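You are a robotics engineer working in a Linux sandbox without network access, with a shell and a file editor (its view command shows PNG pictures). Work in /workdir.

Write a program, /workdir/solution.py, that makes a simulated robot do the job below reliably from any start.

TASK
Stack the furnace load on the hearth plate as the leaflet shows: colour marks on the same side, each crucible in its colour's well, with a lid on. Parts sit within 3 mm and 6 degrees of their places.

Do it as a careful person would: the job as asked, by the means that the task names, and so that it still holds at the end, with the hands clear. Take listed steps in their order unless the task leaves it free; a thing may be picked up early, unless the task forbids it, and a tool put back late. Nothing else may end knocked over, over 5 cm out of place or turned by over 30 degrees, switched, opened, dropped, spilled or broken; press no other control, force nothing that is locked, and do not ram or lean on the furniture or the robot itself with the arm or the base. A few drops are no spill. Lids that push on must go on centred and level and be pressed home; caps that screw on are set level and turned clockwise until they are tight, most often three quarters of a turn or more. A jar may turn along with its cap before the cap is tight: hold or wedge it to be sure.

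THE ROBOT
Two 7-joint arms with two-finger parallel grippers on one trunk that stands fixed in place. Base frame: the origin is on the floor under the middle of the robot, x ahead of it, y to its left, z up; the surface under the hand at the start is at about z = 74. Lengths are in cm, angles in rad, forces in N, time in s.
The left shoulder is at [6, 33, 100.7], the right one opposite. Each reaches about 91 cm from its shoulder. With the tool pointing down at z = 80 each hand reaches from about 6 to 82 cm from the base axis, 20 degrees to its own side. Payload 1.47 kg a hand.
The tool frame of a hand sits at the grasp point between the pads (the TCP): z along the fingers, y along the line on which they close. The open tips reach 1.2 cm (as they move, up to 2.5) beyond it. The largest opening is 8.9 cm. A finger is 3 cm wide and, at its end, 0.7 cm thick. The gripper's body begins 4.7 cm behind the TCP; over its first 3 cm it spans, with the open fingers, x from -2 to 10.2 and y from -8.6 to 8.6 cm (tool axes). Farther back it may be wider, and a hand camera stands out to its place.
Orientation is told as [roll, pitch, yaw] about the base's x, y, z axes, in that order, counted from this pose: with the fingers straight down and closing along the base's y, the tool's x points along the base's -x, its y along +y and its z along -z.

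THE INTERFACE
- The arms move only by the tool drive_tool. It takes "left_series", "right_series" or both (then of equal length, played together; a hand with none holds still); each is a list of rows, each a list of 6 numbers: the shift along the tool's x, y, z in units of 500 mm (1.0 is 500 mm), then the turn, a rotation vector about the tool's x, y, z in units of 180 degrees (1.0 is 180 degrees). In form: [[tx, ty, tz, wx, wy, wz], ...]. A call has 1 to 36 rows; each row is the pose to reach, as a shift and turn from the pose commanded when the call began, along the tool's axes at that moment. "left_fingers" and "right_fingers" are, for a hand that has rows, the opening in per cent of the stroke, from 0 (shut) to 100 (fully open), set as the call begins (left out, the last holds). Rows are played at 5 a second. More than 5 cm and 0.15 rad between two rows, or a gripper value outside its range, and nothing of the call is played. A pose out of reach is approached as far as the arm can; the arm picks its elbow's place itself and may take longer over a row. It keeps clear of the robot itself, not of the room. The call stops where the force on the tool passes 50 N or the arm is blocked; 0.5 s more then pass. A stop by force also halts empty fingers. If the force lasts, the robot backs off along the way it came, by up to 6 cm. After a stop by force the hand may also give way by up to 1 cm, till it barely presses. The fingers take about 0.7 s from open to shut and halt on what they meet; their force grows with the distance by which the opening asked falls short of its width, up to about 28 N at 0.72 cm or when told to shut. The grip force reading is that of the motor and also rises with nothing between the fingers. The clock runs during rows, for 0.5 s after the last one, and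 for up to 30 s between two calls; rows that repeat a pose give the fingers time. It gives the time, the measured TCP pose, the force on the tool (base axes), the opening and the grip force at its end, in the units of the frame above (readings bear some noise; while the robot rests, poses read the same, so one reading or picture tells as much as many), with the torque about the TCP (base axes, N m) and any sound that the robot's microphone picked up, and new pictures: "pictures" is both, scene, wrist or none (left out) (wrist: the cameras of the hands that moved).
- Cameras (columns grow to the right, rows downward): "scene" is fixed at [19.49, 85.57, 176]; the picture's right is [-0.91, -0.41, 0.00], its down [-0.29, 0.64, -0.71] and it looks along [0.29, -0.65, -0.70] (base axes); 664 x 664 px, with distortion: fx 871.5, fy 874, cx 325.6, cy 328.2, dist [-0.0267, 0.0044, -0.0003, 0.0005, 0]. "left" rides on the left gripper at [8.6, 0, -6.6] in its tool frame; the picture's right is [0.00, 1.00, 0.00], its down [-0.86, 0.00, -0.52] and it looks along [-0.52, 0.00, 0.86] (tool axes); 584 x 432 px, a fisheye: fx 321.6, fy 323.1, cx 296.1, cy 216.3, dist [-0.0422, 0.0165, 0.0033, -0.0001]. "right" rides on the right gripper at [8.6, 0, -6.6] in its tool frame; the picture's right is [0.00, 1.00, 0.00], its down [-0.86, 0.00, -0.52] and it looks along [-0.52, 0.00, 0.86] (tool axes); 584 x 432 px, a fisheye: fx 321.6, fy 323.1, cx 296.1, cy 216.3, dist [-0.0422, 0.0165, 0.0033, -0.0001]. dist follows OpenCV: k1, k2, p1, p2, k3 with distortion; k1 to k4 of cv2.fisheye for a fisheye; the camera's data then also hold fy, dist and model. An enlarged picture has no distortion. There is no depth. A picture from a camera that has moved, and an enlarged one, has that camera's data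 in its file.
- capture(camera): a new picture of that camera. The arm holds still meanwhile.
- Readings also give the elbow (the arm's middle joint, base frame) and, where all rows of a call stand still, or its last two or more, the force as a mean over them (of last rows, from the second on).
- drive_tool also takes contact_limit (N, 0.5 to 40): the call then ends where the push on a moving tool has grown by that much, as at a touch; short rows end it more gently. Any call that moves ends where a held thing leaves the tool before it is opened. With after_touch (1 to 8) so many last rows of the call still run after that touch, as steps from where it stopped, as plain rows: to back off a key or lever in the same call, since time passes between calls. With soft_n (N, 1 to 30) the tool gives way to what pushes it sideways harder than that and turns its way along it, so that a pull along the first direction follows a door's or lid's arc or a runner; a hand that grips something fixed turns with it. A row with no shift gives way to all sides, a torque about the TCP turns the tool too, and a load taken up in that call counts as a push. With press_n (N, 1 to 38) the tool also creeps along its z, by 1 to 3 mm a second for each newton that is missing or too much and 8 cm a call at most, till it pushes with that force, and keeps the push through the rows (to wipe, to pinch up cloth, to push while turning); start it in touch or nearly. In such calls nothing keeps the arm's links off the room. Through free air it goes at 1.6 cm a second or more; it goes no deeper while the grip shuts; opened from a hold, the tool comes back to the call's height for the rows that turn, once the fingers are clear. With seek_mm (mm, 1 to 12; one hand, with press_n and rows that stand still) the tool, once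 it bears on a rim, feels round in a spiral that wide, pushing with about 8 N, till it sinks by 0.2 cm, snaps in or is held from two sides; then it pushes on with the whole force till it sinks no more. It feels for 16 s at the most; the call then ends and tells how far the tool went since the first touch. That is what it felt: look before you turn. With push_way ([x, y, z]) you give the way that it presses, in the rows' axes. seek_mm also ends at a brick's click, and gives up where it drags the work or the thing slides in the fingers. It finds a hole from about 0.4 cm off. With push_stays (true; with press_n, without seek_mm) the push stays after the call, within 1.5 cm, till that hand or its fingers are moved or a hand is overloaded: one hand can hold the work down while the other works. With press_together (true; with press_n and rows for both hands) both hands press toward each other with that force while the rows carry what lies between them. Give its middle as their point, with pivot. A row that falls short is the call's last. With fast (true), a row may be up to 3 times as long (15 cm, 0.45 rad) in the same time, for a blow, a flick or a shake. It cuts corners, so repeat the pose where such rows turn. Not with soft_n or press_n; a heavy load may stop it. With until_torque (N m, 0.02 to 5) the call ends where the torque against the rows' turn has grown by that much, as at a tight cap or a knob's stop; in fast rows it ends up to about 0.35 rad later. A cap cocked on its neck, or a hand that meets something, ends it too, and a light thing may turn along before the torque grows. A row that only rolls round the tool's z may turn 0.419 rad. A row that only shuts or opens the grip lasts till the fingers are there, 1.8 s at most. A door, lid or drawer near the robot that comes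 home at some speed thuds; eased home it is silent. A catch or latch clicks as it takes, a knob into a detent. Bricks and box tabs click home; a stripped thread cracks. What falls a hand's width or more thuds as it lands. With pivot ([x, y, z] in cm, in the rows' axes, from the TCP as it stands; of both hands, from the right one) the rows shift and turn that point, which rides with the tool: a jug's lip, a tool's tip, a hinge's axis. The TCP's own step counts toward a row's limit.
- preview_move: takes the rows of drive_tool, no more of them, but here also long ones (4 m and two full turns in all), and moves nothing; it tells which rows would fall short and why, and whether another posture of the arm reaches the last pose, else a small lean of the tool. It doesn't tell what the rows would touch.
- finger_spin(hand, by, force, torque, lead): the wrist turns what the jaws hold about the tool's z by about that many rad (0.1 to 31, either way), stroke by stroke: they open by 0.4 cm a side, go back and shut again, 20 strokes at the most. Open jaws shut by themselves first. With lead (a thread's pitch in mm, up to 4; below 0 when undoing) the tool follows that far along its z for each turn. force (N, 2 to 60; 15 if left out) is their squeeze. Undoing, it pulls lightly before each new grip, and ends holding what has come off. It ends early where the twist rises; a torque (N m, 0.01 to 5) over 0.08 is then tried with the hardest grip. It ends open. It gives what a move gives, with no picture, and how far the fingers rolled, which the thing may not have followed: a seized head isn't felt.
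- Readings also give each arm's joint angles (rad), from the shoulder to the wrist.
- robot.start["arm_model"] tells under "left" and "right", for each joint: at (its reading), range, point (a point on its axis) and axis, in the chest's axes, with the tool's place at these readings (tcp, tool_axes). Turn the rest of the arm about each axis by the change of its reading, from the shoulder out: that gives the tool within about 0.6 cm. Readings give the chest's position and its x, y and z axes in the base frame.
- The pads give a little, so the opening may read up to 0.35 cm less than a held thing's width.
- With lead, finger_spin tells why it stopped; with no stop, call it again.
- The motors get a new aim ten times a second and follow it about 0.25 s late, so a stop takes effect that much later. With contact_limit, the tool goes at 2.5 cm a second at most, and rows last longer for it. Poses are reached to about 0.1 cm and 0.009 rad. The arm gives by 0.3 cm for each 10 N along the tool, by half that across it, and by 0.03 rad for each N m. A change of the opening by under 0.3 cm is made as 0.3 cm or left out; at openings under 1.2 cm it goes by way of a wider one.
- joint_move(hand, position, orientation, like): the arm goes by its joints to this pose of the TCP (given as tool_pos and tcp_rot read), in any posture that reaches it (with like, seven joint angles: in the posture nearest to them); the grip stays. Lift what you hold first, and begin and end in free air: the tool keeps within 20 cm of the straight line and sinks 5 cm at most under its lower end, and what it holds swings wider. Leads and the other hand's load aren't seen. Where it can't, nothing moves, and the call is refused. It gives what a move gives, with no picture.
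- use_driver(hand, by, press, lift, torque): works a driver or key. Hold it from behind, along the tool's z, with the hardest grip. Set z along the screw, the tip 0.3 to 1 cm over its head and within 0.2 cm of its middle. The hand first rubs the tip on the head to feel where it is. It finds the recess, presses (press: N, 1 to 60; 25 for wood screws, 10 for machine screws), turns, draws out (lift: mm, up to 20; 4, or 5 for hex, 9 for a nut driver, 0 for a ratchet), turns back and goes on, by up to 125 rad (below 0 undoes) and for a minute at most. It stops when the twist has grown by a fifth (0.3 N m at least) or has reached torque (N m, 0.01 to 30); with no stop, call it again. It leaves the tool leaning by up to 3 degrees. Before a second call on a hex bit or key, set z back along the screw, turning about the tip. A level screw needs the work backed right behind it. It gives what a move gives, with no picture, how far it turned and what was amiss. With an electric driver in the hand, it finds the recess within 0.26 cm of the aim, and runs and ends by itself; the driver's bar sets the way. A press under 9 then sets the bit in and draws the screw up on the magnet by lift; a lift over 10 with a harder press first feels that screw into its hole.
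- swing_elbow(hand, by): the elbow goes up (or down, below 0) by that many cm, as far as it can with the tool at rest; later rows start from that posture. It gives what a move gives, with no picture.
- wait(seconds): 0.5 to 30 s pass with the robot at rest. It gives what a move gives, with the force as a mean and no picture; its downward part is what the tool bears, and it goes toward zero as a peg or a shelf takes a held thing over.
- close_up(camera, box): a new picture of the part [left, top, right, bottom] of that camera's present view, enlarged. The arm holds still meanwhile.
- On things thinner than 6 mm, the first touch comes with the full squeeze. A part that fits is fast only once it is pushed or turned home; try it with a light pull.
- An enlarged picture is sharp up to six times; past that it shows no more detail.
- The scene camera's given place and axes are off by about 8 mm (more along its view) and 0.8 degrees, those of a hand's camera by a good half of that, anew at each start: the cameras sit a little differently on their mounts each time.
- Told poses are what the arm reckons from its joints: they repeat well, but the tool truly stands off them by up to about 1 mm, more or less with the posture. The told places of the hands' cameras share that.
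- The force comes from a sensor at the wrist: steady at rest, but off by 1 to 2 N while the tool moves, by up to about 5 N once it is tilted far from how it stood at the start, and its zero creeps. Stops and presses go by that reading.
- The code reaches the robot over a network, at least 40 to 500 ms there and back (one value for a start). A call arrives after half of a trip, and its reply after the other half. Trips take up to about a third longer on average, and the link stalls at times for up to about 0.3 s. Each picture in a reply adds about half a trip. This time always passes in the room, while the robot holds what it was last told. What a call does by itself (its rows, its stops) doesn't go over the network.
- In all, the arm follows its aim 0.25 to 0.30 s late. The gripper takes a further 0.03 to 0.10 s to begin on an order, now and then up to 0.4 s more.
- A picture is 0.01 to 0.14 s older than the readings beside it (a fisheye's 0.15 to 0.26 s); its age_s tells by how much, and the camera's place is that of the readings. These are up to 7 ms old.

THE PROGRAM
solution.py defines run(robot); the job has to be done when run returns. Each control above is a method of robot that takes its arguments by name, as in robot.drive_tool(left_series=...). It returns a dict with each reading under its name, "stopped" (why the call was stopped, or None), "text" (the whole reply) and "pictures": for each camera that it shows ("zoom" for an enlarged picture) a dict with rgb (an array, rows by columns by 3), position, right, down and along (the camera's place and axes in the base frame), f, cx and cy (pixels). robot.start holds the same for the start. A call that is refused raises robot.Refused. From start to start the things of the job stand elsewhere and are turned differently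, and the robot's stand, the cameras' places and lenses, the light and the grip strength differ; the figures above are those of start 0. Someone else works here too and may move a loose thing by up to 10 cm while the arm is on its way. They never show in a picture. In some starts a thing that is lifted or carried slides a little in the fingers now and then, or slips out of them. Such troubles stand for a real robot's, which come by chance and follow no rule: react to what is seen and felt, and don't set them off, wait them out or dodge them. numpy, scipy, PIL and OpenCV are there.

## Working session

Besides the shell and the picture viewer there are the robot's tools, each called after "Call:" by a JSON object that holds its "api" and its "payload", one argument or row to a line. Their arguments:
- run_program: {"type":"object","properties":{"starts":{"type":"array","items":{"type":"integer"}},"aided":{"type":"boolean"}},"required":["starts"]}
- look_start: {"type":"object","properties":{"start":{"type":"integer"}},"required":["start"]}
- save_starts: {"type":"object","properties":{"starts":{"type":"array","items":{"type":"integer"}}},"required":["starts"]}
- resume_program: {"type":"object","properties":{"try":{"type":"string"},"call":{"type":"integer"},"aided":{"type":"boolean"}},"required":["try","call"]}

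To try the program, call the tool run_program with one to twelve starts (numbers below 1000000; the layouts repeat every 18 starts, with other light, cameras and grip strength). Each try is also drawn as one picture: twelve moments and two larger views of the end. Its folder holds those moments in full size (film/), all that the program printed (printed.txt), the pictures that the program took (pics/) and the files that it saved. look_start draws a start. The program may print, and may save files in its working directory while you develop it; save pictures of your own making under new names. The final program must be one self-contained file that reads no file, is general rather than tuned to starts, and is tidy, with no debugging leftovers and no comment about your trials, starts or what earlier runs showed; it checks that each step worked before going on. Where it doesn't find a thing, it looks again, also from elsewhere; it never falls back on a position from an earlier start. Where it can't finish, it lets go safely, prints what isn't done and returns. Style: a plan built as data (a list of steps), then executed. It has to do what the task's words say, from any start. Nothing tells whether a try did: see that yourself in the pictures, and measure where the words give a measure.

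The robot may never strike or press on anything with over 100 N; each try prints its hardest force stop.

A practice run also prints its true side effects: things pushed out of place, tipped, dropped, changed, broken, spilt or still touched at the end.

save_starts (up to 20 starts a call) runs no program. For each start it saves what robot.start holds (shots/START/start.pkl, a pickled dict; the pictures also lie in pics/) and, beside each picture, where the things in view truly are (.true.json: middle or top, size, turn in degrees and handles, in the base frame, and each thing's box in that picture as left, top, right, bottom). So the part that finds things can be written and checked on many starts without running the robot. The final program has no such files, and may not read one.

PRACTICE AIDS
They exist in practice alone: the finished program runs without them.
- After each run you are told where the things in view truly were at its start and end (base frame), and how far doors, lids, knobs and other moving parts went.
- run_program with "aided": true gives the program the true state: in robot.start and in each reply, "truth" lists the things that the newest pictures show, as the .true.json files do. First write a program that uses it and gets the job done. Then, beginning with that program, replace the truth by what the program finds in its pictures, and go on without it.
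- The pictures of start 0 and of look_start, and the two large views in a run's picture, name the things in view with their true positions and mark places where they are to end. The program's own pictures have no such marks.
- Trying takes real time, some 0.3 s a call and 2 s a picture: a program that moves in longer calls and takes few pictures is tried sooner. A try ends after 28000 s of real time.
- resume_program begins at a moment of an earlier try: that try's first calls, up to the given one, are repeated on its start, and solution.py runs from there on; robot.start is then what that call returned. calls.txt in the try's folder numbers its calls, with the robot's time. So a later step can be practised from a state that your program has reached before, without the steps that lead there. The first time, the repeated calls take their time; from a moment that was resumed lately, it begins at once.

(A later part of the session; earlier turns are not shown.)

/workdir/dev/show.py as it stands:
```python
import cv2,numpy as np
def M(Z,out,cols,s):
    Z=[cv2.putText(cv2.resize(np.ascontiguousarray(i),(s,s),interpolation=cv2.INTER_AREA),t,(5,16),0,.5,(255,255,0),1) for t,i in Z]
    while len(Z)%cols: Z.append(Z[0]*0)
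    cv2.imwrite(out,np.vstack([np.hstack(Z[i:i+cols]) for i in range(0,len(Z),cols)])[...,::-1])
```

```bash
cd /workdir; ls; ls runs | tail -20; wc -l src/*.py dev/hook.py dev/lib.py; cat build.sh; cat src/10_geometry.py
```

```text
build.sh
dev
pics
runs
shots
solution.py
src
start0
v
002_start3
003_start2
004_start2
005_start2
006_start2
007_start2
008_start0
008_start13
008_start16
008_start3
008_start7
009_start0
009_start2
010_start0
010_start12
010_start2
010_start3
  321 src/10_geometry.py
  215 src/20_vision.py
  148 src/30_hand.py
   99 src/40_bench.py
  314 src/50_work.py
   70 dev/hook.py
   45 dev/lib.py
 1212 total
#!/bin/bash
cd /workdir; cat src/[0-9]*.py > solution.py
[ "$1" = final ] || cat dev/hook.py $1 >> solution.py
python -c "import solution"
"""Stack the furnace load on the hearth plate, in the order of the leaflet.

Everything is found with the hand cameras, by fitting the edges of known shapes to enlarged
pictures. Lengths are in cm, angles in degrees; a pose is a 4 x 4 matrix in the base frame.
"""
from dataclasses import dataclass
from functools import lru_cache
from itertools import product

import cv2
import numpy as np
from numpy.linalg import inv, norm
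from scipy.optimize import least_squares, linear_sum_assignment
from scipy.spatial import ConvexHull
from scipy.spatial.transform import Rotation


class Trouble(Exception):
    """A try at a step failed; a fresh look and another try may help."""


# ---------------------------------------------------------------- poses

UP = np.array([0.0, 0.0, 1.0])
FLIP = np.diag([1.0, -1.0, -1.0, 1.0])


def rigid(at, rotation):
    matrix = np.eye(4)
    matrix[:3, :3], matrix[:3, 3] = rotation, at
    return matrix


def pose(at=(0, 0, 0), yaw=0, pitch=0, roll=0):
    return rigid(at, Rotation.from_euler("ZYX", [yaw, pitch, roll], degrees=True).as_matrix())


def tool_pose(at, yaw, lean=0, roll=0):
    """The camera stands out towards `yaw`; `lean` swings the fingers that way too."""
    return pose(at, yaw, -lean, roll) @ FLIP


def shifted(matrix, by):
    return rigid(matrix[:3, 3] + by, matrix[:3, :3])


def raised(matrix, by):
    return shifted(matrix, UP * by)


def carry(matrix, points):
    return np.asarray(points, float) @ matrix[:3, :3].T + matrix[:3, 3]


def unit(vectors):
    return vectors / np.maximum(norm(vectors, axis=-1, keepdims=True), 1e-9)


def wrap(angle):
    return (angle + 180) % 360 - 180


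def yaw_of(matrix):
    return np.degrees(np.arctan2(matrix[1, 0], matrix[0, 0]))


def tilt_of(matrix):
    return np.degrees(np.arccos(np.clip(matrix[2, 2], -1, 1)))


def angle_between(a, b):
    return np.degrees(Rotation.from_matrix(a[:3, :3].T @ b[:3, :3]).magnitude())


def distance(a, b):
    return norm(a[:3, 3] - b[:3, 3])


# ---------------------------------------------------------------- shapes

def circle(radius, z, x=0.0, y=0.0, sides=40):
    angles = np.arange(sides) * 2 * np.pi / sides
    return np.c_[x + radius * np.cos(angles), y + radius * np.sin(angles), np.full(sides, z)]


def oblong(length, width, z, x=0.0, y=0.0):
    corners = np.array([[-1, -1, 0], [1, -1, 0], [1, 1, 0], [-1, 1, 0]])
    return corners * [length / 2, width / 2, 0] + [x, y, z]


def cuboid(xs, ys, zs):
    return np.array(list(product(xs, ys, zs)), float)


def drum(radius, low, high, x=0.0, y=0.0):
    return np.vstack([circle(radius, z, x, y, sides=16) for z in (low, high)])


def along(starts, ends, side_a, side_b, mark, spacing=0.22, trim=0.12):
    """Edge samples, in rows of: point, tangent, normals of the two faces, mark, clearness."""
    rows = []
    for start, end, a, b in zip(starts, ends, side_a, side_b):
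        length = norm(end - start)
        count = int(min(length / spacing, 12 + 1.5 * length))
        steps = np.linspace(trim, length - trim, count) / length if count > 1 else [0.5]
        rows += [np.r_[start + (end - start) * s, (end - start) / length, a, b, mark, 1]
                 for s in steps]
    return np.array(rows).reshape(-1, 14)


def loft(rings, marks=None, first=-UP, rails=True):
    """Edge samples of the surface through `rings`, which begins with a face normal to `first`.

    An edge shows where it is an outline. The rings in `marks` show anyway: +1 where the surface
    turns brighter there, -1 where it turns darker.
    """
    marks = marks or {}
    sides = len(rings[0])
    faces = [np.tile(first, (sides, 1))]
    faces += [unit(np.cross(np.roll(low, -1, 0) - low, high - low))
              for low, high in zip(rings, rings[1:])]
    faces.append(np.tile(UP, (sides, 1)))
    edges = [along(ring, np.roll(ring, -1, 0), faces[i + 1], faces[i], marks.get(i, 0))
             for i, ring in enumerate(rings)]
    for low, high, face in zip(rings, rings[1:], faces[1:]):
        if rails and norm(high[0] - low[0]) > 0.4:
            edges.append(along(low, high, np.roll(face, 1, 0), face, 0))
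    return np.vstack(edges)


def lathe(profile, marks=None, first=-UP):
    return loft([circle(radius, z) for radius, z in profile], marks, first)


def inlay(outline):
    return loft([np.asarray(outline, float)], {0: -1}, first=UP)


def faint(edges):
    """Edges that help where they show, but may well not show."""
    return np.c_[edges[:, :13], np.zeros(len(edges))]


def planes_of(points):
    return np.unique(ConvexHull(points).equations.round(4), axis=0)


def thinned(points, spacing):
    """The indices of one point for each cell of that size."""
    return np.unique((points / spacing).round(), axis=0, return_index=True)[1]


def skin_of(corners):
    """Points spread over a convex lump, its corners among them."""
    weights = np.array([(a, b, 8 - a - b) for a in range(9) for b in range(9 - a)]) / 8
    points = (weights @ corners[ConvexHull(corners).simplices]).reshape(-1, 3)
    return np.vstack([corners, points[thinned(points, max(0.6, np.ptp(corners, axis=0).max() / 8))]])


class Shape:
    """Edges for the cameras, and convex lumps for hiding and colliding."""

    def __init__(self, edges, lumps):
        self.edges = np.vstack(edges) if edges else None
        self.planes = [planes_of(lump) for lump in lumps]
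        self.corners = np.vstack(lumps)
        self.skin = np.vstack([skin_of(lump) for lump in lumps])
        self.middle = (self.corners.min(0) + self.corners.max(0)) / 2
        self.radius = norm(self.corners - self.middle, axis=1).max()

    def depth(self, points):
        """About how far outside the shape these points of its own frame are."""
        return np.min([(points @ p[:, :3].T + p[:, 3]).max(-1) for p in self.planes], axis=0)

    def hides(self, eye, points, grown):
        hidden = np.zeros(len(points), bool)
        for planes in self.planes:
            start = planes[:, :3] @ eye + planes[:, 3] - grown
            slope = (points - eye) @ planes[:, :3].T
            cross = -start / np.where(abs(slope) < 1e-9, 1e-9, slope)
            enter = np.where(slope < 0, cross, 0).max(1)
            hidden |= (0 < enter) & (enter < np.where(slope >= 0, cross, 1).min(1).clip(max=1))
        return hidden

    def outline(self, eye):
        """The edge samples that `eye` sees: points, tangents with the body left, clearness."""
        points, tangents, marks = self.edges[:, :3], self.edges[:, 3:6], self.edges[:, 12]
        left = (self.edges[:, 6:9] * (eye - points)).sum(1) > 0
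        right = (self.edges[:, 9:12] * (eye - points)).sum(1) > 0
        signs = np.where(left & right, marks, left.astype(float) - right)
        shown = signs != 0
        shown[shown] = ~self.hides(eye, points[shown], -0.08)
        return points[shown], (tangents * signs[:, None])[shown], self.edges[shown, 13] > 0


def tip_length(width):
    """How far the finger tips reach beyond the TCP: they swing on links as they shut."""
    return np.sqrt(5.33 ** 2 - ((width - 1.9) / 2) ** 2) - 2.84


@lru_cache(maxsize=None)
def gripper(width):
    """The hand in its tool frame: body, plug, camera, wrist and the two fingers."""
    tip, half = tip_length(width), width / 2
    lumps = [cuboid((-2.7, 2.7), (-5.1, 5.1), (-15, -4.4)),
             cuboid((-5, -2.7), (-1.8, 1.8), (-11.5, -7.3)),
             cuboid((6.5, 10.3), (-1.4, 1.4), (-9.5, -5.2)), drum(4.7, -28, -15)]
    finger = [np.vstack([cuboid((-across, across), (0, 0.7), (-back,))
                         for across, back in ((1.2, 0), (1.49, 0.12), (1.6, 0.4), (1.6, 4))]),
              cuboid((-0.8, 0.8), (0.7, 1.4), (-4, -0.85)),
              cuboid((-1.5, 1.5), (0.2, 1.7), (-6.5, -4)),
              np.vstack([cuboid((-1, 1), (1.7,), (-7, -4.2)), cuboid((-1, 1), (4.5,), (-9, -6))])]
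    return Shape([], lumps + [(lump + [0, half, tip]) * [1, side, 1]
                              for lump in finger for side in (-1, 1)])


# ---------------------------------------------------------------- the parts

def whiteness(image):
    return image.min(-1)


def redness(image):
    return image[..., 0]


def tealness(image):
    return image[..., 1:].min(-1) - image[..., 0]


@dataclass(eq=False)
class Kind:
    """A sort of thing, and how it is handled."""
    name: str
    shape: Shape
    key: callable           # the mix of colours in which it stands out bright
    count: int = 1          # how many there are
    turn: int = 15          # it is the same when turned by this angle
    grips: tuple = ()       # ways to hold it: yaw of the tool, width between the pads
    grip_height: float = 0  # where on it the pads end
    leeway: float = 1.1     # how much wider the fingers open to go round it
    sink: float = 0         # how deep it goes into its place

    @property
    def round(self):
        return self.turn < 180


WELLS = (-7.2, -2.4, 2.4, 7.2)
SLOTS = (-11.6, 11.6)
PEG = (0.0, -3.5, 0.0)
MARK_Y = -2.1
PLATE_THICK, SHELF_THICK = 2.0, 1.1
CRUCIBLE_HIGH, SHOULDER_HIGH = 3.6, 6.8


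def board(length, width, thick, details):
    """A flat thing. Its origin is the middle of its top."""
    rim = oblong(length, width, 0)
    outline = along(rim, np.roll(rim, -1, 0), [UP] * 4,
                    [(0, -1, 0), (1, 0, 0), (0, 1, 0), (-1, 0, 0)], 1, trim=0.5)
    return Shape([outline, *details],
                 [cuboid((-length / 2, length / 2), (-width / 2, width / 2), (-thick, 0))])


def wells_and_slots(slot):
    """The details of the plate and of the shelf. Their colour marks lie towards -y."""
    return ([inlay(circle(1.35, -0.06, x)) for x in WELLS]
            + [inlay(oblong(1.8, 0.9, 0.01, x, MARK_Y)) for x in WELLS]
            + [inlay(oblong(*slot, 0, x)) for x in SLOTS])


ARROWS = [inlay([(x - 1.26, -2.82, 0), (x, -4.47, 0), (x + 1.26, -2.82, 0)]) for x in (-8.5, 8.5)]
LEAFLET = Kind("leaflet", board(42, 29.7, 0.3, []), whiteness, turn=360)
PLATE = Kind("plate", board(28, 10, PLATE_THICK, wells_and_slots((1.69, 3.89)) + ARROWS),
             redness, turn=360)
SHELF = Kind("shelf", board(27, 5.4, SHELF_THICK, wells_and_slots((1.09, 2.48))), redness,
             turn=360, grips=((0, 5.4), (180, 5.4)), grip_height=-0.92, leeway=0.9, sink=0.9)
PROP = Kind("prop", Shape(
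    [loft([oblong(1.6, 3.8, 0), oblong(1.6, 3.8, SHOULDER_HIGH)], {1: 1}),
     faint(loft([oblong(1.0, 2.4, SHOULDER_HIGH), oblong(1.0, 2.4, 7.55), oblong(0.7, 2.1, 7.7)],
                first=UP))],
    [cuboid((-0.8, 0.8), (-1.9, 1.9), (0, SHOULDER_HIGH)),
     cuboid((-0.5, 0.5), (-1.2, 1.2), (SHOULDER_HIGH, 7.7))]),
    redness, count=2, turn=180, grips=((90, 1.6), (0, 3.8)), grip_height=4.4, sink=0.8)
CRUCIBLE = Kind("crucible", Shape(
    [lathe([(1.19, 0), (1.25, 0.08), (1.295, 1.3), (1.34, 2.19), (1.375, 3.56), (1.325, 3.61),
            (1.2, 3.61), (1.15, 3.56), (1.15, 3.3)], {2: -1, 3: 1})],
    [np.vstack([circle(1.26, 0, sides=16), circle(1.38, CRUCIBLE_HIGH, sides=16)])]),
    whiteness, count=8, grips=((0, 2.7),), grip_height=1.7, sink=0.5)
LID = Kind("lid", Shape(
    [faint(lathe([(0.98, 0), (1.09, 0.12), (1.09, 0.66)])),
     lathe([(1.485, 0.66), (1.485, 0.87), (0.6, 0.97)]),
     faint(lathe([(0.605, 0.97), (0.605, 1.81), (0.545, 1.92)], first=UP))],
    [drum(1.09, 0, 0.62), drum(1.5, 0.62, 0.92), drum(0.6, 0.92, 1.9)]),
    whiteness, count=8, grips=((0, 1.2),), grip_height=1.1, leeway=1.7, sink=0.62)
RING = Kind("ring", Shape(
    [lathe([(0.95, 0), (1.0, 0.05), (1.0, 0.85), (0.95, 0.9), (0.55, 0.9), (0.47, 0.82),
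            (0.47, 0.6)], {2: 1})],
    [drum(1.0, 0, 0.9)]),
    tealness, grips=((0, 2.0),), grip_height=0.2, sink=0.7)


@dataclass(eq=False)
class Thing:
    kind: Kind
    pose: np.ndarray
    colour: str = None

    @property
    def middle(self):
        return carry(self.pose, self.kind.shape.middle)

    @property
    def heights(self):
        return carry(self.pose, self.kind.shape.corners)[:, 2]

    def gap(self, points):
        """About how far the nearest of these points is from the thing, up to 3 cm."""
        near = points[norm(points - self.middle, axis=1) < self.kind.shape.radius + 3]
        return self.kind.shape.depth(carry(inv(self.pose), near)).min(initial=3)
```

```bash
cd /workdir; cat src/20_vision.py
```

```text
# ---------------------------------------------------------------- vision

class View:
    """An enlarged picture of a hand's camera, with the pose of that hand."""

    def __init__(self, picture, tool, mount, width):
        self.image = cv2.GaussianBlur(picture["rgb"].astype(np.float32), (0, 0), 0.7)
        self.focal = picture["f"]
        self.centre = np.array([picture["cx"], picture["cy"]]) - 0.5
        self.tool, self.hand = tool, gripper(round(width, 1))
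        self.fields = {}
        self.use(mount)

    def use(self, mount):
        self.camera = self.tool @ mount
        self.eye = self.camera[:3, 3]

    def project(self, points):
        local = (points - self.eye) @ self.camera[:3, :3]
        return local[..., :2] / np.maximum(local[..., 2:], 0.1) * self.focal + self.centre

    def inside(self, pixels, border=4):
        return ((pixels > border) & (pixels < np.array(self.image.shape[1::-1]) - border)).all(-1)

    def scale(self, point):
        """Pixels to a cm at that point."""
        return self.focal / max((point - self.eye) @ self.camera[:3, 2], 5)

    def sample(self, pixels):
        return cv2.remap(self.image, pixels.astype(np.float32), None, cv2.INTER_CUBIC,
                         borderMode=cv2.BORDER_REPLICATE)

    def colours(self, points):
        return self.sample(self.project(points)[None])[0].clip(1, 255)

    def shows(self, points, others=()):
        """Which points are in the picture, and neither behind the hand nor behind `others`."""
        shown = self.inside(self.project(points))
        shown[shown] = ~hidden(self.eye, points[shown], others)
        local = inv(self.tool)
        shown[shown] = ~self.hand.hides(carry(local, self.eye), carry(local, points[shown]), 0.12)
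        return shown

    def field(self, key, blur):
        """The direction in which the key brightens, as unit vectors at clear edges."""
        if (key, blur) not in self.fields:
            smooth = cv2.GaussianBlur(key(np.log(self.image + 12)), (0, 0), blur)
            slope = np.dstack(np.gradient(smooth)[::-1]) * blur
            self.fields[key, blur] = slope / np.hypot(norm(slope, axis=2, keepdims=True), 0.05)
        return self.fields[key, blur]

    def outline(self, shape, at):
        points, tangents, clear = shape.outline(carry(inv(at), self.eye))
        return carry(at, points), tangents @ at[:3, :3].T, clear

    def lefts(self, points, tangents):
        """Pixels of edge samples, and the picture's direction to the left of each edge."""
        pixels = self.project(points)
        ahead = unit(self.project(points + 0.01 * tangents) - pixels)
        return pixels, np.c_[ahead[:, 1], -ahead[:, 0]]

    def snap(self, pixels, normals, reach):
        """Offset along each normal of the best edge within `reach` pixels, and its contrast."""
        steps = np.arange(-reach - 1.5, reach + 1.6, 0.5)
        line = pixels[:, None] + steps[:, None] * normals[:, None]
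        aside = (normals[:, ::-1] * [1, -1])[:, None]
        profile = sum(self.sample(line + k * aside) for k in (-1.2, 0, 1.2)) / 3
        slope = norm(profile[:, 2:] - profile[:, :-2], axis=2)
        peak = (slope[:, 1:-1] >= slope[:, :-2]) & (slope[:, 1:-1] > slope[:, 2:])
        liking = np.exp(-(steps[2:-2] / reach) ** 2)
        best = np.argmax(peak * np.sqrt(slope[:, 1:-1]) * liking, axis=1)
        rows = np.arange(len(pixels))
        before, top, after = (slope[rows, best + k] for k in range(3))
        offset = 0.25 * (before - after) / np.minimum(before - 2 * top + after, -1e-6)
        level = norm(profile[rows, best + 2], axis=1) + 40
        return steps[best + 2] + offset.clip(-0.5, 0.5), peak[rows, best] * top / level


def hidden(eye, points, things):
    behind = np.zeros(len(points), bool)
    for thing in things:
        if len(points) and (norm(np.cross(unit(points - eye), thing.middle - eye), axis=1).min()
                            < thing.kind.shape.radius):
            local = inv(thing.pose)
            behind |= thing.kind.shape.hides(carry(local, eye), carry(local, points), 0.04)
    return behind


@dataclass
class Fit:
    pose: np.ndarray
    support: float = 0.0    # the share of the edges in sight that the picture bears out
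    share: float = 0.0      # the share of the edges that are in sight


def fit(view, shape, start, slack, others=(), reach=0.3, axes=np.eye(4)):
    """Move a shape from `start` till its edges lie on those of the picture.

    `slack` says how readily it shifts along and turns about the `axes`; `reach` is how far off
    the start may be.
    """
    at, axes = start.copy(), axes[:3, :3]
    stiffness = 1 / (np.r_[slack[:3], np.radians(slack[3:])] + 1e-6) ** 2
    moved = np.zeros(6)
    scale = view.scale(carry(at, shape.middle))
    blur = max(0.35, 0.01 * scale)
    for search in np.geomspace(max(reach * scale, 2.5), 2, 5):
        points, tangents, clear = view.outline(shape, at)
        shown = view.shows(points, others)
        if shown.sum() < 12:
            return Fit(start)
        points = points[shown]
        pixels, normals = view.lefts(points, tangents[shown])
        offsets, contrast = view.snap(pixels, normals, search)
        pivot = carry(at, shape.middle)
        motions = [np.broadcast_to(axis, points.shape) for axis in axes.T]
        motions += [np.cross(axis, points - pivot) for axis in axes.T]
        rates = np.stack([((view.project(points + 1e-3 * motion) - pixels) * normals).sum(1) / 1e-3
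                          for motion in motions], axis=1)
        trust = np.clip(contrast / 0.03, 0, 1) ** 2 * 0.1 / blur ** 2
        step = np.zeros(6)
        for spread in np.geomspace(search, max(0.2 * search, 1.5 * blur), 5):
            misfit = offsets - rates @ step
            weighted = rates.T * trust / (1 + (misfit / spread) ** 2) ** 2
            step = np.linalg.solve(weighted @ rates + np.diag(stiffness),
                                   weighted @ offsets - stiffness * moved)
        moved += step
        turn = Rotation.from_rotvec(axes @ step[3:]).as_matrix()
        at = rigid(pivot + axes @ step[:3] - turn @ pivot, turn) @ at
    found = (abs(offsets - rates @ step) < 2.5 * blur) & (contrast > 0.012)
    counted = clear[shown] | found
    return Fit(at, found.sum() / max(counted.sum(), 1), shown.mean())


def best_of(fits):
    return max(fits, key=lambda found: found.support * min(found.share, 0.3), default=Fit(None))


def scan(view, kind, rests, middle, span, step):
    """Try the poses `rests` all over a square round `middle`; give the best matches with scores."""
    field = view.field(kind.key, round(max(0.6 * step * view.scale(middle), 1), 1))
    tiles = int(np.ceil(span / (10 * step)))
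    ticks = (np.arange(20 * tiles) - 10 * tiles) * step
    grid = middle + np.stack(np.meshgrid(ticks, ticks, 0), -1)[:, :, 0]
    scores = np.zeros((len(rests), *grid.shape[:2]), np.float32)
    for row, column in product(range(0, len(ticks), 20), repeat=2):
        tile = np.s_[row:row + 20, column:column + 20]
        spots = grid[tile].reshape(-1, 3)
        if not view.inside(view.project(spots)).any():
            continue
        for rest, score in zip(rests, scores):
            points, tangents, clear = view.outline(kind.shape, shifted(rest, spots.mean(0)))
            kept = np.flatnonzero(clear)[thinned(points[clear], max(step, kind.shape.radius / 9))]
            normals = view.lefts(points[kept], tangents[kept])[1]
            pixels = view.project(points[kept] - spots.mean(0) + spots[:, None])
            slopes = cv2.remap(field, pixels.astype(np.float32), None, cv2.INTER_LINEAR)
            score[tile] = np.einsum("spk,pk->s", slopes, normals).reshape(20, 20) / len(kept)
    best = scores.max(0)
    peaks = np.argwhere((best == cv2.dilate(best, np.ones((7, 7)))) & (best > 0.3))
    return sorted(((best[r, c], shifted(rests[scores[:, r, c].argmax()], grid[r, c]))
                   for r, c in peaks), key=lambda match: -match[0])


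TINTS = {"red": (0.71, 0.15, 0.08), "green": (0.17, 0.51, 0.22), "yellow": (1.05, 0.87, 0.1),
         "blue": (0.11, 0.28, 0.85), "black": (0.09, 0.08, 0.08), "pink": (1.0, 0.6, 0.82),
         "purple": (0.55, 0.2, 0.7), "orange": (1.05, 0.45, 0.06), None: (1.0, 1.0, 1.0)}


def tint_of(view, at, others):
    """The colour of a crucible against its white body: of its band or, from above, its powder."""
    eye = carry(inv(at), view.eye)
    angles = np.arctan2(eye[1], eye[0]) + np.linspace(-0.9, 0.9, 9)
    facing = np.c_[np.cos(angles), np.sin(angles), 0 * angles]
    below, band, above = (carry(at, facing * 1.3 + UP * z) for z in (0.8, 1.75, 2.7))
    shown = view.shows(band, others) & view.shows(above, others)
    if shown.sum() >= 3 and norm(view.project(band) - view.project(above), axis=1).mean() > 5.5:
        white = np.maximum(view.colours(above), view.colours(below) * view.shows(below, others)[:, None])
        return np.median((view.colours(band) / white)[shown], axis=0)
    powder = carry(at, circle(0.3, 2.7, sides=8))
    if norm(unit(eye)[:2]) > 0.55 or not view.shows(powder, others).all():
        return None
    rim = view.colours(carry(at, circle(1.25, CRUCIBLE_HIGH)))
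    return np.median(view.colours(powder), axis=0) / np.percentile(rim, 80, axis=0)


def colour_of(view, at, others):
    tint = tint_of(view, at, others)
    if tint is None:
        return None
    return min(TINTS, key=lambda name: min(norm(tint - light * np.add(TINTS[name], haze))
                                           for light in (0.85, 1, 1.1) for haze in (0, 0.08)))


def hue_of(view, at, points, others):
    """Logs of red and of blue over green at these points of a thing, with the brightness."""
    points = carry(at, points)
    shown = view.shows(points, others)
    if shown.sum() < 3:
        return None
    red, green, blue = np.log(view.colours(points[shown])).T
    return np.c_[red - green, blue - green, green]


def painted(view, kind, at, others):
    """Whether the colours at this pose are those of the kind."""
    if kind is LID:
        hue = hue_of(view, at, np.vstack([circle(1.1, 0.8, sides=12), [0, 0, 1.9]]), others)
        return (hue is not None and (abs(np.median(hue[:, :2], axis=0) - [0.07, -0.13]) < 0.24).all()
                and (np.ptp(hue, axis=0) < [0.2, 0.25, 0.9]).all())
    if kind is RING:
        hue = hue_of(view, at, circle(0.75, 0.9, sides=12), others)
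        return hue is not None and (np.median(hue[:, :2], axis=0) * [-1, 1] > [0.5, -0.35]).all()
    return True
```

```bash
cd /workdir; cat src/30_hand.py src/40_bench.py
```

```text
# ---------------------------------------------------------------- the hands

MOUNT = rigid((8.63, 0, -6.62), np.array([[0, 1, 0], [-0.8559, 0, -0.5172], [-0.5172, 0, 0.8559]]).T)
WIDE, MEDIUM, NEAR = [72, 30, 520, 362], [120, 30, 472, 370], [166, 130, 426, 390]
FULL_OPENING = 8.9
WRIST_BACK, WRIST_OFFSET, ARM_LENGTH = 24.7, 7.6, 64.87


def angles_of(tool):
    return Rotation.from_matrix((tool @ FLIP)[:3, :3]).as_euler("ZYX", degrees=True)


def aimed(target, yaw, lean, away):
    """The pose of the tool from which its camera looks at `target`."""
    camera = tool_pose((0, 0, 0), yaw, lean) @ MOUNT
    return tool_pose(target - camera[:3, 3] - away * camera[:3, 2], yaw, lean)


class Hand:
    def __init__(self, robot, name, side):
        self.robot, self.name, self.side = robot, name, side
        model = robot.start["arm_model"][name]
        self.shoulder = np.add(robot.start["chest position"], model["point"][0])
        self.wrist_sense = -np.sign(np.dot(model["axis"][6], model["tool_axes"][2]))
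        self.mount = MOUNT
        self.load = None    # the thing between the fingers
        self.grip = None    # its pose in the tool frame
        self.read(robot.start)
        self.aim = self.tool    # the pose last commanded, which the tool misses by a little

    def read(self, reply):
        turn = Rotation.from_euler("xyz", reply[f"{self.name}_tcp_rot"]).as_matrix()
        self.tool = rigid(reply[f"{self.name}_tool_pos"], turn * [-1, 1, -1])
        self.width = reply[f"{self.name}_gripper_width"]
        self.wrist = self.wrist_sense * np.degrees(reply[f"{self.name}_joint angles"][6])
        if self.load:
            self.load.pose = self.tool @ self.grip

    def stretch(self, tool):
        """From the shoulder to the wrist."""
        return tool[:3, 3] - WRIST_BACK * tool[:3, 2] - self.shoulder

    def spare(self, tool):
        """How much reach the arm has left at this pose."""
        stretch = self.stretch(tool)
        along_tool = stretch @ tool[:3, 2]
        across = norm(stretch - along_tool * tool[:3, 2])
        return ARM_LENGTH - np.hypot(along_tool, across - WRIST_OFFSET)

    def bearing(self, tool):
        x, y, _ = tool[:3, 3] - self.shoulder
        return np.degrees(np.arctan2(y, x))

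    def twist(self, tool):
        """About how far the last joint is from its middle at this pose."""
        return wrap(angles_of(tool)[0] - self.bearing(tool))

    def route(self, stops, stride):
        """Poses through the stops that keep the last joint and the reach within their limits."""
        poses, start = [], self.aim
        twist = self.wrist + wrap(self.twist(start) - self.wrist)
        for end in stops:
            angles, shift = angles_of(start), end[:3, 3] - start[:3, 3]
            turn = angles_of(end) - angles
            turn[0] = self.bearing(end) + self.twist(end) - self.bearing(start) - twist
            count = int(max(norm(shift) / stride, abs(turn).sum() / 7.5)) + 1
            spare = min(self.spare(start), self.spare(end), 1)
            for share in np.arange(1, count + 1) / count:
                tool = pose(start[:3, 3] + share * shift, *(angles + share * turn)) @ FLIP
                lack = max(spare - self.spare(tool), 0)
                poses.append(shifted(tool, -lack * unit(self.stretch(tool) * [1, 1, 0])))
            poses.append(end)
            start, twist = end, self.twist(end)
        return poses

    def drive(self, poses, opening=None, **options):
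        """Play the poses in one call; tell why it was stopped, if it was."""
        steps = [inv(self.aim) @ tool for tool in poses]
        options[f"{self.name}_series"] = [
            [*step[:3, 3] / 50, *Rotation.from_matrix(step[:3, :3]).as_rotvec() / np.pi]
            for step in steps]
        if opening is not None:
            options[f"{self.name}_fingers"] = min(100 * opening / FULL_OPENING, 100)
        reply = self.robot.drive_tool(**options)
        self.read(reply)
        miss = inv(poses[-1]) @ self.tool
        turn = Rotation.from_matrix(miss[:3, :3]).as_rotvec()
        trust = 0.25 if norm(miss[:3, 3]) < 0.2 and norm(turn) < 0.014 else 1
        self.aim = poses[-1] @ rigid(trust * miss[:3, 3], Rotation.from_rotvec(trust * turn).as_matrix())
        return reply["stopped"]

    def move(self, *stops, opening=None):
        """Go through free air."""
        poses = self.route(stops, 3.0 if self.load else 4.0)
        for part in np.array_split(poses, len(poses) // 22 + 1):
            if stopped := self.drive(part, opening):
                raise Trouble(f"the {self.name} arm was stopped: {stopped}")
        if distance(self.tool, stops[-1]) > 1.5 or angle_between(self.tool, stops[-1]) > 4:
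            raise Trouble(f"the {self.name} arm fell short")

    def feel(self, goal, limit, stride=0.5):
        """Go slowly, and stop at a touch. Tell whether there was one."""
        stride = max(stride, distance(self.tool, goal) / 30)
        return bool(self.drive(self.route([goal], stride), contact_limit=limit))

    def adjust(self, goal, within=0.1):
        if distance(self.tool, goal) > within or angle_between(self.tool, goal) > 1:
            self.move(goal)

    def set_fingers(self, opening):
        self.drive([self.aim] * 3, opening)

    def look(self, box):
        picture = self.robot.close_up(camera=self.name, box=box)["pictures"]["zoom"]
        return View(picture, self.tool, self.mount, self.width)

    def calibrate(self, views, plate):
        """Find how the camera sits on the hand, from pictures of the plate taken all round it."""
        def unpack(values):
            turn = Rotation.from_rotvec(values[3:6], degrees=True).as_matrix()
            return MOUNT @ rigid(values[:3], turn), pose(values[6:9], values[9])

        def misfit(values):
            mount, at = unpack(values)
            seen = [carry(inv(view.tool @ mount) @ at, points) - carry(local, points)
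                    for view, local, points in sightings]
            return np.r_[np.concatenate(seen).ravel(), 0.02 * values[:6]]

        values = np.r_[np.zeros(6), plate.pose[:3, 3], yaw_of(plate.pose)]
        for reach in (1.2, 0.5):
            sightings = []
            for view in views:
                view.use(self.mount)
                found = fit(view, PLATE.shape, plate.pose, (1, 1, 1, 2, 2, 3), reach=reach)
                if found.support > 0.6:
                    points = view.outline(PLATE.shape, found.pose)[0]
                    points = carry(inv(found.pose), points[view.shows(points)])
                    sightings.append((view, inv(view.camera) @ found.pose,
                                      points[np.linspace(0, len(points) - 1, 8, dtype=int)]))
            if len(sightings) < len(views) - 1:
                raise Trouble("the plate was not seen from all sides")
            result = least_squares(misfit, values, loss="soft_l1", f_scale=0.05)
            values = result.x
            self.mount, plate.pose = unpack(values)
        if result.fun.std() > 0.15:
            raise Trouble("the pictures of the plate do not agree")


# ---------------------------------------------------------------- what stands where

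KINDS = (PLATE, SHELF, LEAFLET, PROP, CRUCIBLE, LID, RING)
LEAFLET_SLOPE, TRAY_FLOOR = 60, 0.4
LEVEL, TIPPY = (1, 1, 0.25, 0.01, 0.01, 8), (1, 1, 0.25, 10, 10, 0.01)


def upright(at):
    return pose(at[:3, 3], yaw_of(at))


class Bench:
    """The things as they were last seen."""

    def __init__(self):
        self.table = 74.0
        self.loose = []
        self.built = {}

    def things(self, *but):
        return [thing for thing in [*self.built.values(), *self.loose] if thing not in but]

    def known(self, kind):
        return [thing for thing in self.things() if thing.kind is kind]

    def rests(self, kind):
        """The poses in which a thing may stand, over the origin of the table."""
        if kind is LEAFLET:
            return [pose((0, 0, 0.2), yaw, 0, LEAFLET_SLOPE) @ pose((0, 14.85, 0))
                    for yaw in range(-110, -65, 5)]
        height = -kind.shape.corners[:, 2].min() + (0 if kind is PLATE else TRAY_FLOOR * 0.7)
        yaws = [0] if kind.round else range(0, 180, 15 if kind is PROP else 5)
        return [pose((0, 0, height), yaw) for yaw in yaws]

    def measure(self, view, kind, start, others, reach=0.45):
        """Fit a thing that stands free; it is taken as level unless it clearly tilts."""
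        if kind is LEAFLET:
            return fit(view, kind.shape, start, (2, 2, 0.5, 3, 3, 5), others, reach)
        level = fit(view, kind.shape, upright(start), LEVEL, others, reach)
        if kind.round:
            tipped = best_of(fit(view, kind.shape, at, TIPPY, others, reach)
                             for at in (start, level.pose))
            if tilt_of(tipped.pose) > 5 and tipped.support > level.support + 0.03:
                return tipped
        return level

    def recognise(self, view, kind, start, others, reach=0.45, doubt=0.65):
        """The thing near that pose, if the picture bears one out."""
        starts = [start]
        if kind in (PLATE, SHELF):
            starts.append(start @ pose(yaw=180))
        found = best_of(self.measure(view, kind, at, others, reach) for at in starts)
        if (found.support < doubt or found.share < (0.55 if kind.shape.radius < 5 else 0.25)
                or not painted(view, kind, found.pose, others)):
            return None
        colour = colour_of(view, found.pose, others) if kind is CRUCIBLE else None
        return Thing(kind, found.pose, colour) if colour or kind is not CRUCIBLE else None

    def discover(self, view, kind, middle, span):
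        """Add the things of a kind that the picture shows round `middle` and that are new."""
        step = 0.25 if kind.round else 0.3 if kind is PROP else 0.7
        matches = scan(view, kind, self.rests(kind), np.r_[middle[:2], self.table], span, step)
        for score, start in matches[:4 + 3 * kind.count]:
            others = self.things()
            core = carry(start, kind.shape.middle[None])
            if any(other.gap(core) < 0.5 for other in others):
                continue
            doubt = 0.75 if kind is CRUCIBLE else max(1.4 - score, 0.7)
            if doubt < 1 and (thing := self.recognise(view, kind, start, others, 1.5 * step, doubt)):
                if kind.count == 1 or thing.colour:
                    if any(old.kind is kind and old.colour == thing.colour
                           for old in self.built.values()):
                        continue
                    self.loose = [old for old in self.loose
                                  if (old.kind, old.colour) != (kind, thing.colour)]
                self.loose.append(thing)
                if kind.count == 1:
                    break

    def refresh(self, view, middle, span):
        """Correct, drop and add loose things round `middle`, as the picture shows them."""
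        for thing in [thing for thing in self.loose if thing.kind is not LEAFLET]:
            others = self.things(thing)
            share = view.shows(view.outline(thing.kind.shape, thing.pose)[0], others).mean()
            if norm((thing.middle - middle)[:2]) > span or share < (0.4 if thing.kind is SHELF else 0.8):
                continue
            if seen := self.recognise(view, thing.kind, thing.pose, others):
                thing.pose, thing.colour = seen.pose, seen.colour
            else:
                self.loose.remove(thing)
        for kind in KINDS[1:]:
            if kind.round or len(self.known(kind)) < kind.count:
                self.discover(view, kind, middle, span)

    def top(self, *but):
        return max([self.table + 8.1] + [thing.heights.max() for thing in self.things(*but)
                                         if thing.kind is not LEAFLET])
```

```bash
cd /workdir; cat src/50_work.py
```

```text
# ---------------------------------------------------------------- the plan

@dataclass
class Step:
    """Put a part on `base`, at the pose `seat` in the frame of that base."""
    name: str
    kind: Kind
    base: str
    seat: np.ndarray
    colour: str = None


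LOWER_TIER = ("red", "green", "yellow", "blue")
UPPER_TIER = ("black", "pink", "purple", "orange")


def tier(base, colours):
    crucibles = [Step(f"{colour} crucible", CRUCIBLE, base, pose((x, 0, -CRUCIBLE.sink)), colour)
                 for colour, x in zip(colours, WELLS)]
    lids = [Step(f"lid of the {step.name}", LID, step.name, pose((0, 0, CRUCIBLE_HIGH - LID.sink)))
            for step in crucibles]
    return crucibles + lids


def make_plan():
    return [*[Step(f"{which} prop", PROP, "plate", pose((x, 0, -PROP.sink)))
              for which, x in zip(("first", "second"), SLOTS)],
            Step("firing ring", RING, "plate", pose(PEG)),
            *tier("plate", LOWER_TIER),
            Step("shelf", SHELF, "plate", pose((0, 0, SHOULDER_HIGH - PROP.sink + SHELF_THICK))),
            *tier("shelf", UPPER_TIER)]


# ---------------------------------------------------------------- choosing grasps

@dataclass
class Grasp:
    hand: Hand
    thing: Thing
    local: np.ndarray   # the pose of the tool in the frame of the thing
    width: float
    cost: float


def holds(kind):
    """The ways to hold a part, as: pose of the tool in its frame, width, drawback."""
    leans = (0, 10, 20, 30, 40) if kind is SHELF else (0, 10, 20, 30, -10, -20)
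    offsets = (0, 1, 2) if kind is SHELF else (0,)
    for (yaw, width), lean, offset in product(kind.grips, leans, offsets):
        if kind in (LID, RING):
            offset = -0.6 * np.sign(lean)
        height = kind.grip_height + 1.35 * abs(np.sin(np.radians(lean)))
        tips = pose(yaw=yaw) @ tool_pose((-offset, 0, height), 0, lean)
        drawback = (lean / 15) ** 2 * (3 if kind in (LID, RING) else 1) + abs(offset) + (lean < 0)
        yield tips @ pose((0, 0, -tip_length(width))), width, drawback


def awkwardness(hand, tool, opening, target, obstacles):
    """What speaks against a pose of the tool: reach, twist, room and the camera's sight."""
    spare = min(hand.spare(tool), hand.spare(raised(tool, 10)))
    twist = abs(hand.twist(tool))
    if spare < 0.4 or twist > 140:
        return np.inf
    skin = carry(tool, gripper(round(opening, 1)).skin)
    gap = min((thing.gap(skin) for thing in obstacles), default=3)
    blocked = hidden(carry(tool, MOUNT[:3, 3]), target, obstacles).mean()
    return (0.6 * max(2.5 - spare, 0) + (twist / 100) ** 2 + 4 * max(1.3 - gap, 0) ** 2
            + 30 * (gap < 0.15) + 5 * blocked)


def best_turn(hand, kind, at, local, opening, obstacles):
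    """The best of the turns that leave a part as it is, for a tool at `local`; with its cost."""
    target = carry(at, kind.shape.corners)
    turns = [pose(yaw=yaw) for yaw in range(0, 360, kind.turn)]
    costs = [awkwardness(hand, at @ turn @ local, opening, target, obstacles) for turn in turns]
    return turns[np.argmin(costs)], min(costs)


# ---------------------------------------------------------------- the work

STATIONS = ((60, 0), (60, 28), (60, -30), (50, 14), (50, -14), (62, 44), (62, -46), (68, 14),
            (68, -16), (45, 36), (45, -36))
TRIES = 5


class Worker:
    def __init__(self, robot):
        self.hands = [Hand(robot, "left", 1), Hand(robot, "right", -1)]
        self.bench = Bench()
        self.busy = None

    # moving about

    def lifted(self, hand, tool):
        """The pose above `tool` at which the hand and its load pass over everything."""
        low = carry(tool, gripper(round(hand.width, 1)).corners)[:, 2].min()
        if hand.load:
            low = min(low, Thing(hand.load.kind, tool @ hand.grip).heights.min())
        return raised(tool, max(self.bench.top() + 1.6 - low, 0))

    def travel(self, hand, tool, opening=None):
        """Go up, across and to a safe height over `tool`, once the other hand has made room."""
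        if self.busy not in (None, hand):
            self.park(self.busy)
        self.busy = hand
        self.rise(hand)
        hand.move(self.lifted(hand, tool), opening=opening)

    def rise(self, hand):
        above = self.lifted(hand, hand.aim)
        if distance(above, hand.aim) > 0.3:
            hand.move(above)

    def park(self, hand):
        self.rise(hand)
        hand.move(tool_pose((40, 46 * hand.side, self.bench.table + 24), 20 * hand.side))
        self.busy = None

    # looking round

    def overview(self, x, y, hand=None):
        hand = hand or self.hands[y < -5]
        self.travel(hand, aimed((x, y, self.bench.table), 0, 31, 32), FULL_OPENING)
        return hand.look(WIDE)

    def prepare(self):
        """Turn the wrists to the front, find the plate, and calibrate both cameras on it."""
        bench = self.bench
        for hand in self.hands:
            height = max(hand.tool[2, 3], bench.table + 24)
            hand.move(tool_pose((*hand.tool[:2, 3], height), hand.bearing(hand.tool)))
            self.park(hand)
        for hand in self.hands:
            self.persist(self.calibrate, hand)
        self.search(lambda: all(len(bench.known(kind)) >= kind.count for kind in KINDS))

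    def calibrate(self, hand):
        bench = self.bench
        for x, y in STATIONS:
            if "plate" in bench.built:
                break
            bench.discover(self.overview(x, y), PLATE, (x, y), 20)
            if bench.known(PLATE):
                bench.built["plate"] = bench.loose.pop()
        else:
            raise Trouble("the plate was not found")
        plate, views = bench.built.pop("plate"), []
        ahead = hand.bearing(plate.pose)
        for yaw, lean in ((100, 0), (40, 40), (0, -5), (-50, 30), (-100, 0)):
            tool = aimed(plate.middle, ahead + yaw * hand.side, lean, 24)
            tool = shifted(tool, -max(2 - hand.spare(tool), 0) * unit(hand.stretch(tool) * [1, 1, 0]))
            self.travel(hand, tool, FULL_OPENING)
            views.append(hand.look(WIDE))
        hand.calibrate(views, plate)
        bench.built["plate"] = plate
        bench.table = plate.pose[2, 3] - PLATE_THICK

    def search(self, found, near=None):
        """Look at the table from one station after the other, till `found()` holds."""
        stations = list(STATIONS) if near is None else [tuple(near[:2]), *STATIONS]
        for x, y in stations:
            if found():
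                break
            x = min(x, 66)
            view = self.overview(x, y)
            self.bench.refresh(view, np.array([x + 4, y, 0]), 24)

    # picking

    def parts_for(self, step):
        return [thing for thing in self.bench.loose
                if thing.kind is step.kind and thing.colour == step.colour]

    def seat(self, step):
        return self.bench.built[step.base].pose @ step.seat

    def choose(self, step):
        """The part, hand and grasp that are least awkward, both to take it and to place it."""
        kind, bench, grasps = step.kind, self.bench, []
        around_seat = bench.things(bench.built[step.base])
        for hand, (local, width, drawback) in product(self.hands, holds(kind)):
            if drawback > min((grasp.cost for grasp in grasps), default=np.inf):
                continue
            placing = best_turn(hand, kind, self.seat(step), local, width + 0.8, around_seat)[1]
            for thing in self.parts_for(step) if placing < np.inf else ():
                turn, taking = best_turn(hand, kind, thing.pose, local, width + kind.leeway,
                                         bench.things(thing))
                way = distance(thing.pose, self.seat(step))
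                grasps.append(Grasp(hand, thing, turn @ local, width,
                                    drawback + placing + taking + way / 15))
        best = min(grasps, key=lambda grasp: grasp.cost, default=None)
        if best is None or best.cost == np.inf:
            raise Trouble("no hand can take it there")
        return best

    def approach(self, step):
        """Bring a hand over a part for the step, and make sure that it still stands there."""
        near = None
        for _ in range(TRIES):
            self.search(lambda: self.parts_for(step), near)
            if not self.parts_for(step):
                raise Trouble("the part was not found")
            grasp = self.choose(step)
            hand, thing, near = grasp.hand, grasp.thing, grasp.thing.middle
            tool = thing.pose @ grasp.local
            self.travel(hand, tool, grasp.width + thing.kind.leeway)
            before = {id(other): other.pose for other in self.bench.loose}
            self.bench.refresh(hand.look(WIDE if thing.kind is SHELF else MEDIUM), near, 14)
            if thing in self.bench.loose and thing.colour == step.colour and all(
                    id(other) in before and distance(other.pose, before[id(other)]) < 0.7
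                    for other in self.bench.loose if norm(other.middle - near) < 9):
                return grasp
        raise Trouble("the part does not stay where it is")

    def pick(self, grasp):
        hand, thing, kind = grasp.hand, grasp.thing, grasp.thing.kind
        hand.adjust(self.lifted(hand, thing.pose @ grasp.local), 0.3)
        if hand.feel(thing.pose @ grasp.local, 4):
            raise Trouble("the fingers met something on the way down")
        found = self.bench.measure(hand.look(WIDE if kind is SHELF else NEAR), kind, thing.pose,
                                   self.bench.things(thing))
        if found.support < 0.6:
            raise Trouble("the part is not between the fingers")
        thing.pose = found.pose
        hand.adjust(thing.pose @ grasp.local)
        hand.set_fingers(0)
        if abs(hand.width - grasp.width) > 0.45:
            hand.set_fingers(grasp.width + kind.leeway)
            raise Trouble("the fingers did not close on the part")
        self.bench.loose.remove(thing)
        hand.load, hand.grip = thing, inv(hand.tool) @ thing.pose
        hand.grip[1, 3] -= carry(hand.grip, kind.shape.middle)[1]

    # placing

    def sight_load(self, hand, view):
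        """Measure how the load lies in the fingers."""
        shape = hand.load.kind.shape
        found = fit(view, shape, hand.load.pose, (0.2, 0.1, 0.1, 0.5, 2, 0.5), axes=hand.tool)
        if found.support < 0.6:
            raise Trouble("the part is not in the fingers")
        hand.load.pose, hand.grip = found.pose, inv(hand.tool) @ found.pose

    def sight_base(self, hand, view, step):
        base = self.bench.built[step.base]
        others = self.bench.things(base) + [hand.load] * bool(hand.load)
        found = fit(view, base.kind.shape, base.pose, (1, 1, 0.1, 0.1, 0.1, 2), others)
        if found.support < 0.45:
            raise Trouble(f"the {step.base} is not where it was")
        base.pose = found.pose

    def place(self, hand, step):
        kind, bench = step.kind, self.bench
        turn, _ = best_turn(hand, kind, self.seat(step), inv(hand.grip), hand.width + 0.8,
                            bench.things(bench.built[step.base]))

        def goal(height=0.0):
            return raised(self.seat(step) @ turn @ inv(hand.grip), height)

        self.travel(hand, shifted(goal(), [-7 * (kind is SHELF), 0, 0]))
        view = hand.look(WIDE if kind is SHELF else MEDIUM)
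        self.sight_load(hand, view)
        self.sight_base(hand, view, step)
        hand.adjust(self.lifted(hand, goal()), 0.3)
        if hand.feel(goal(kind.sink + 1.0), 4):
            raise Trouble("the part met something on the way down")
        view = hand.look(WIDE if kind is SHELF else NEAR)
        self.sight_load(hand, view)
        if kind is not SHELF:
            self.sight_base(hand, view, step)
        hand.move(goal(kind.sink + 0.4))
        hand.feel(goal(-0.3), 4, stride=0.2)
        print('   short', step.name, (hand.tool - goal())[:3, 3], file=_F)
        if hand.tool[2, 3] - goal()[2, 3] > 0.6 * kind.sink:
            down = -hand.tool[2, :3]
            hand.drive([hand.aim] * 3, press_n=8, seek_mm=3, push_way=list(down))
        hand.set_fingers(hand.width + 0.8)
        bench.built[step.name], hand.load = hand.load, None
        hand.move(raised(hand.aim, 5))
        self.check(hand, step)

    def check(self, hand, step):
        thing = self.bench.built[step.name]
        view = hand.look(WIDE if thing.kind is SHELF else NEAR)
        found = fit(view, thing.kind.shape, thing.pose, (1, 1, 0.3, 5, 5, 3), self.bench.things(thing))
        thing.pose = found.pose if tilt_of(found.pose) > 3 else upright(found.pose)

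    def do(self, step):
        grasp = self.approach(step)
        self.pick(grasp)
        self.place(grasp.hand, step)

    def persist(self, action, *arguments):
        for left in reversed(range(TRIES)):
            try:
                return action(*arguments)
            except Trouble as trouble:
                print("Trouble:", trouble)
                if not left or any(hand.load for hand in self.hands):
                    raise


def run(robot):
    worker, plan = Worker(robot), make_plan()
    try:
        worker.prepare()
        for step in plan:
            worker.persist(worker.do, step)
        worker.park(worker.busy)
    except (Trouble, robot.Refused) as trouble:
        undone = [step.name for step in plan if step.name not in worker.bench.built]
        print(f"Stopped, as {trouble}. Not done: {', '.join(undone)}.")
```

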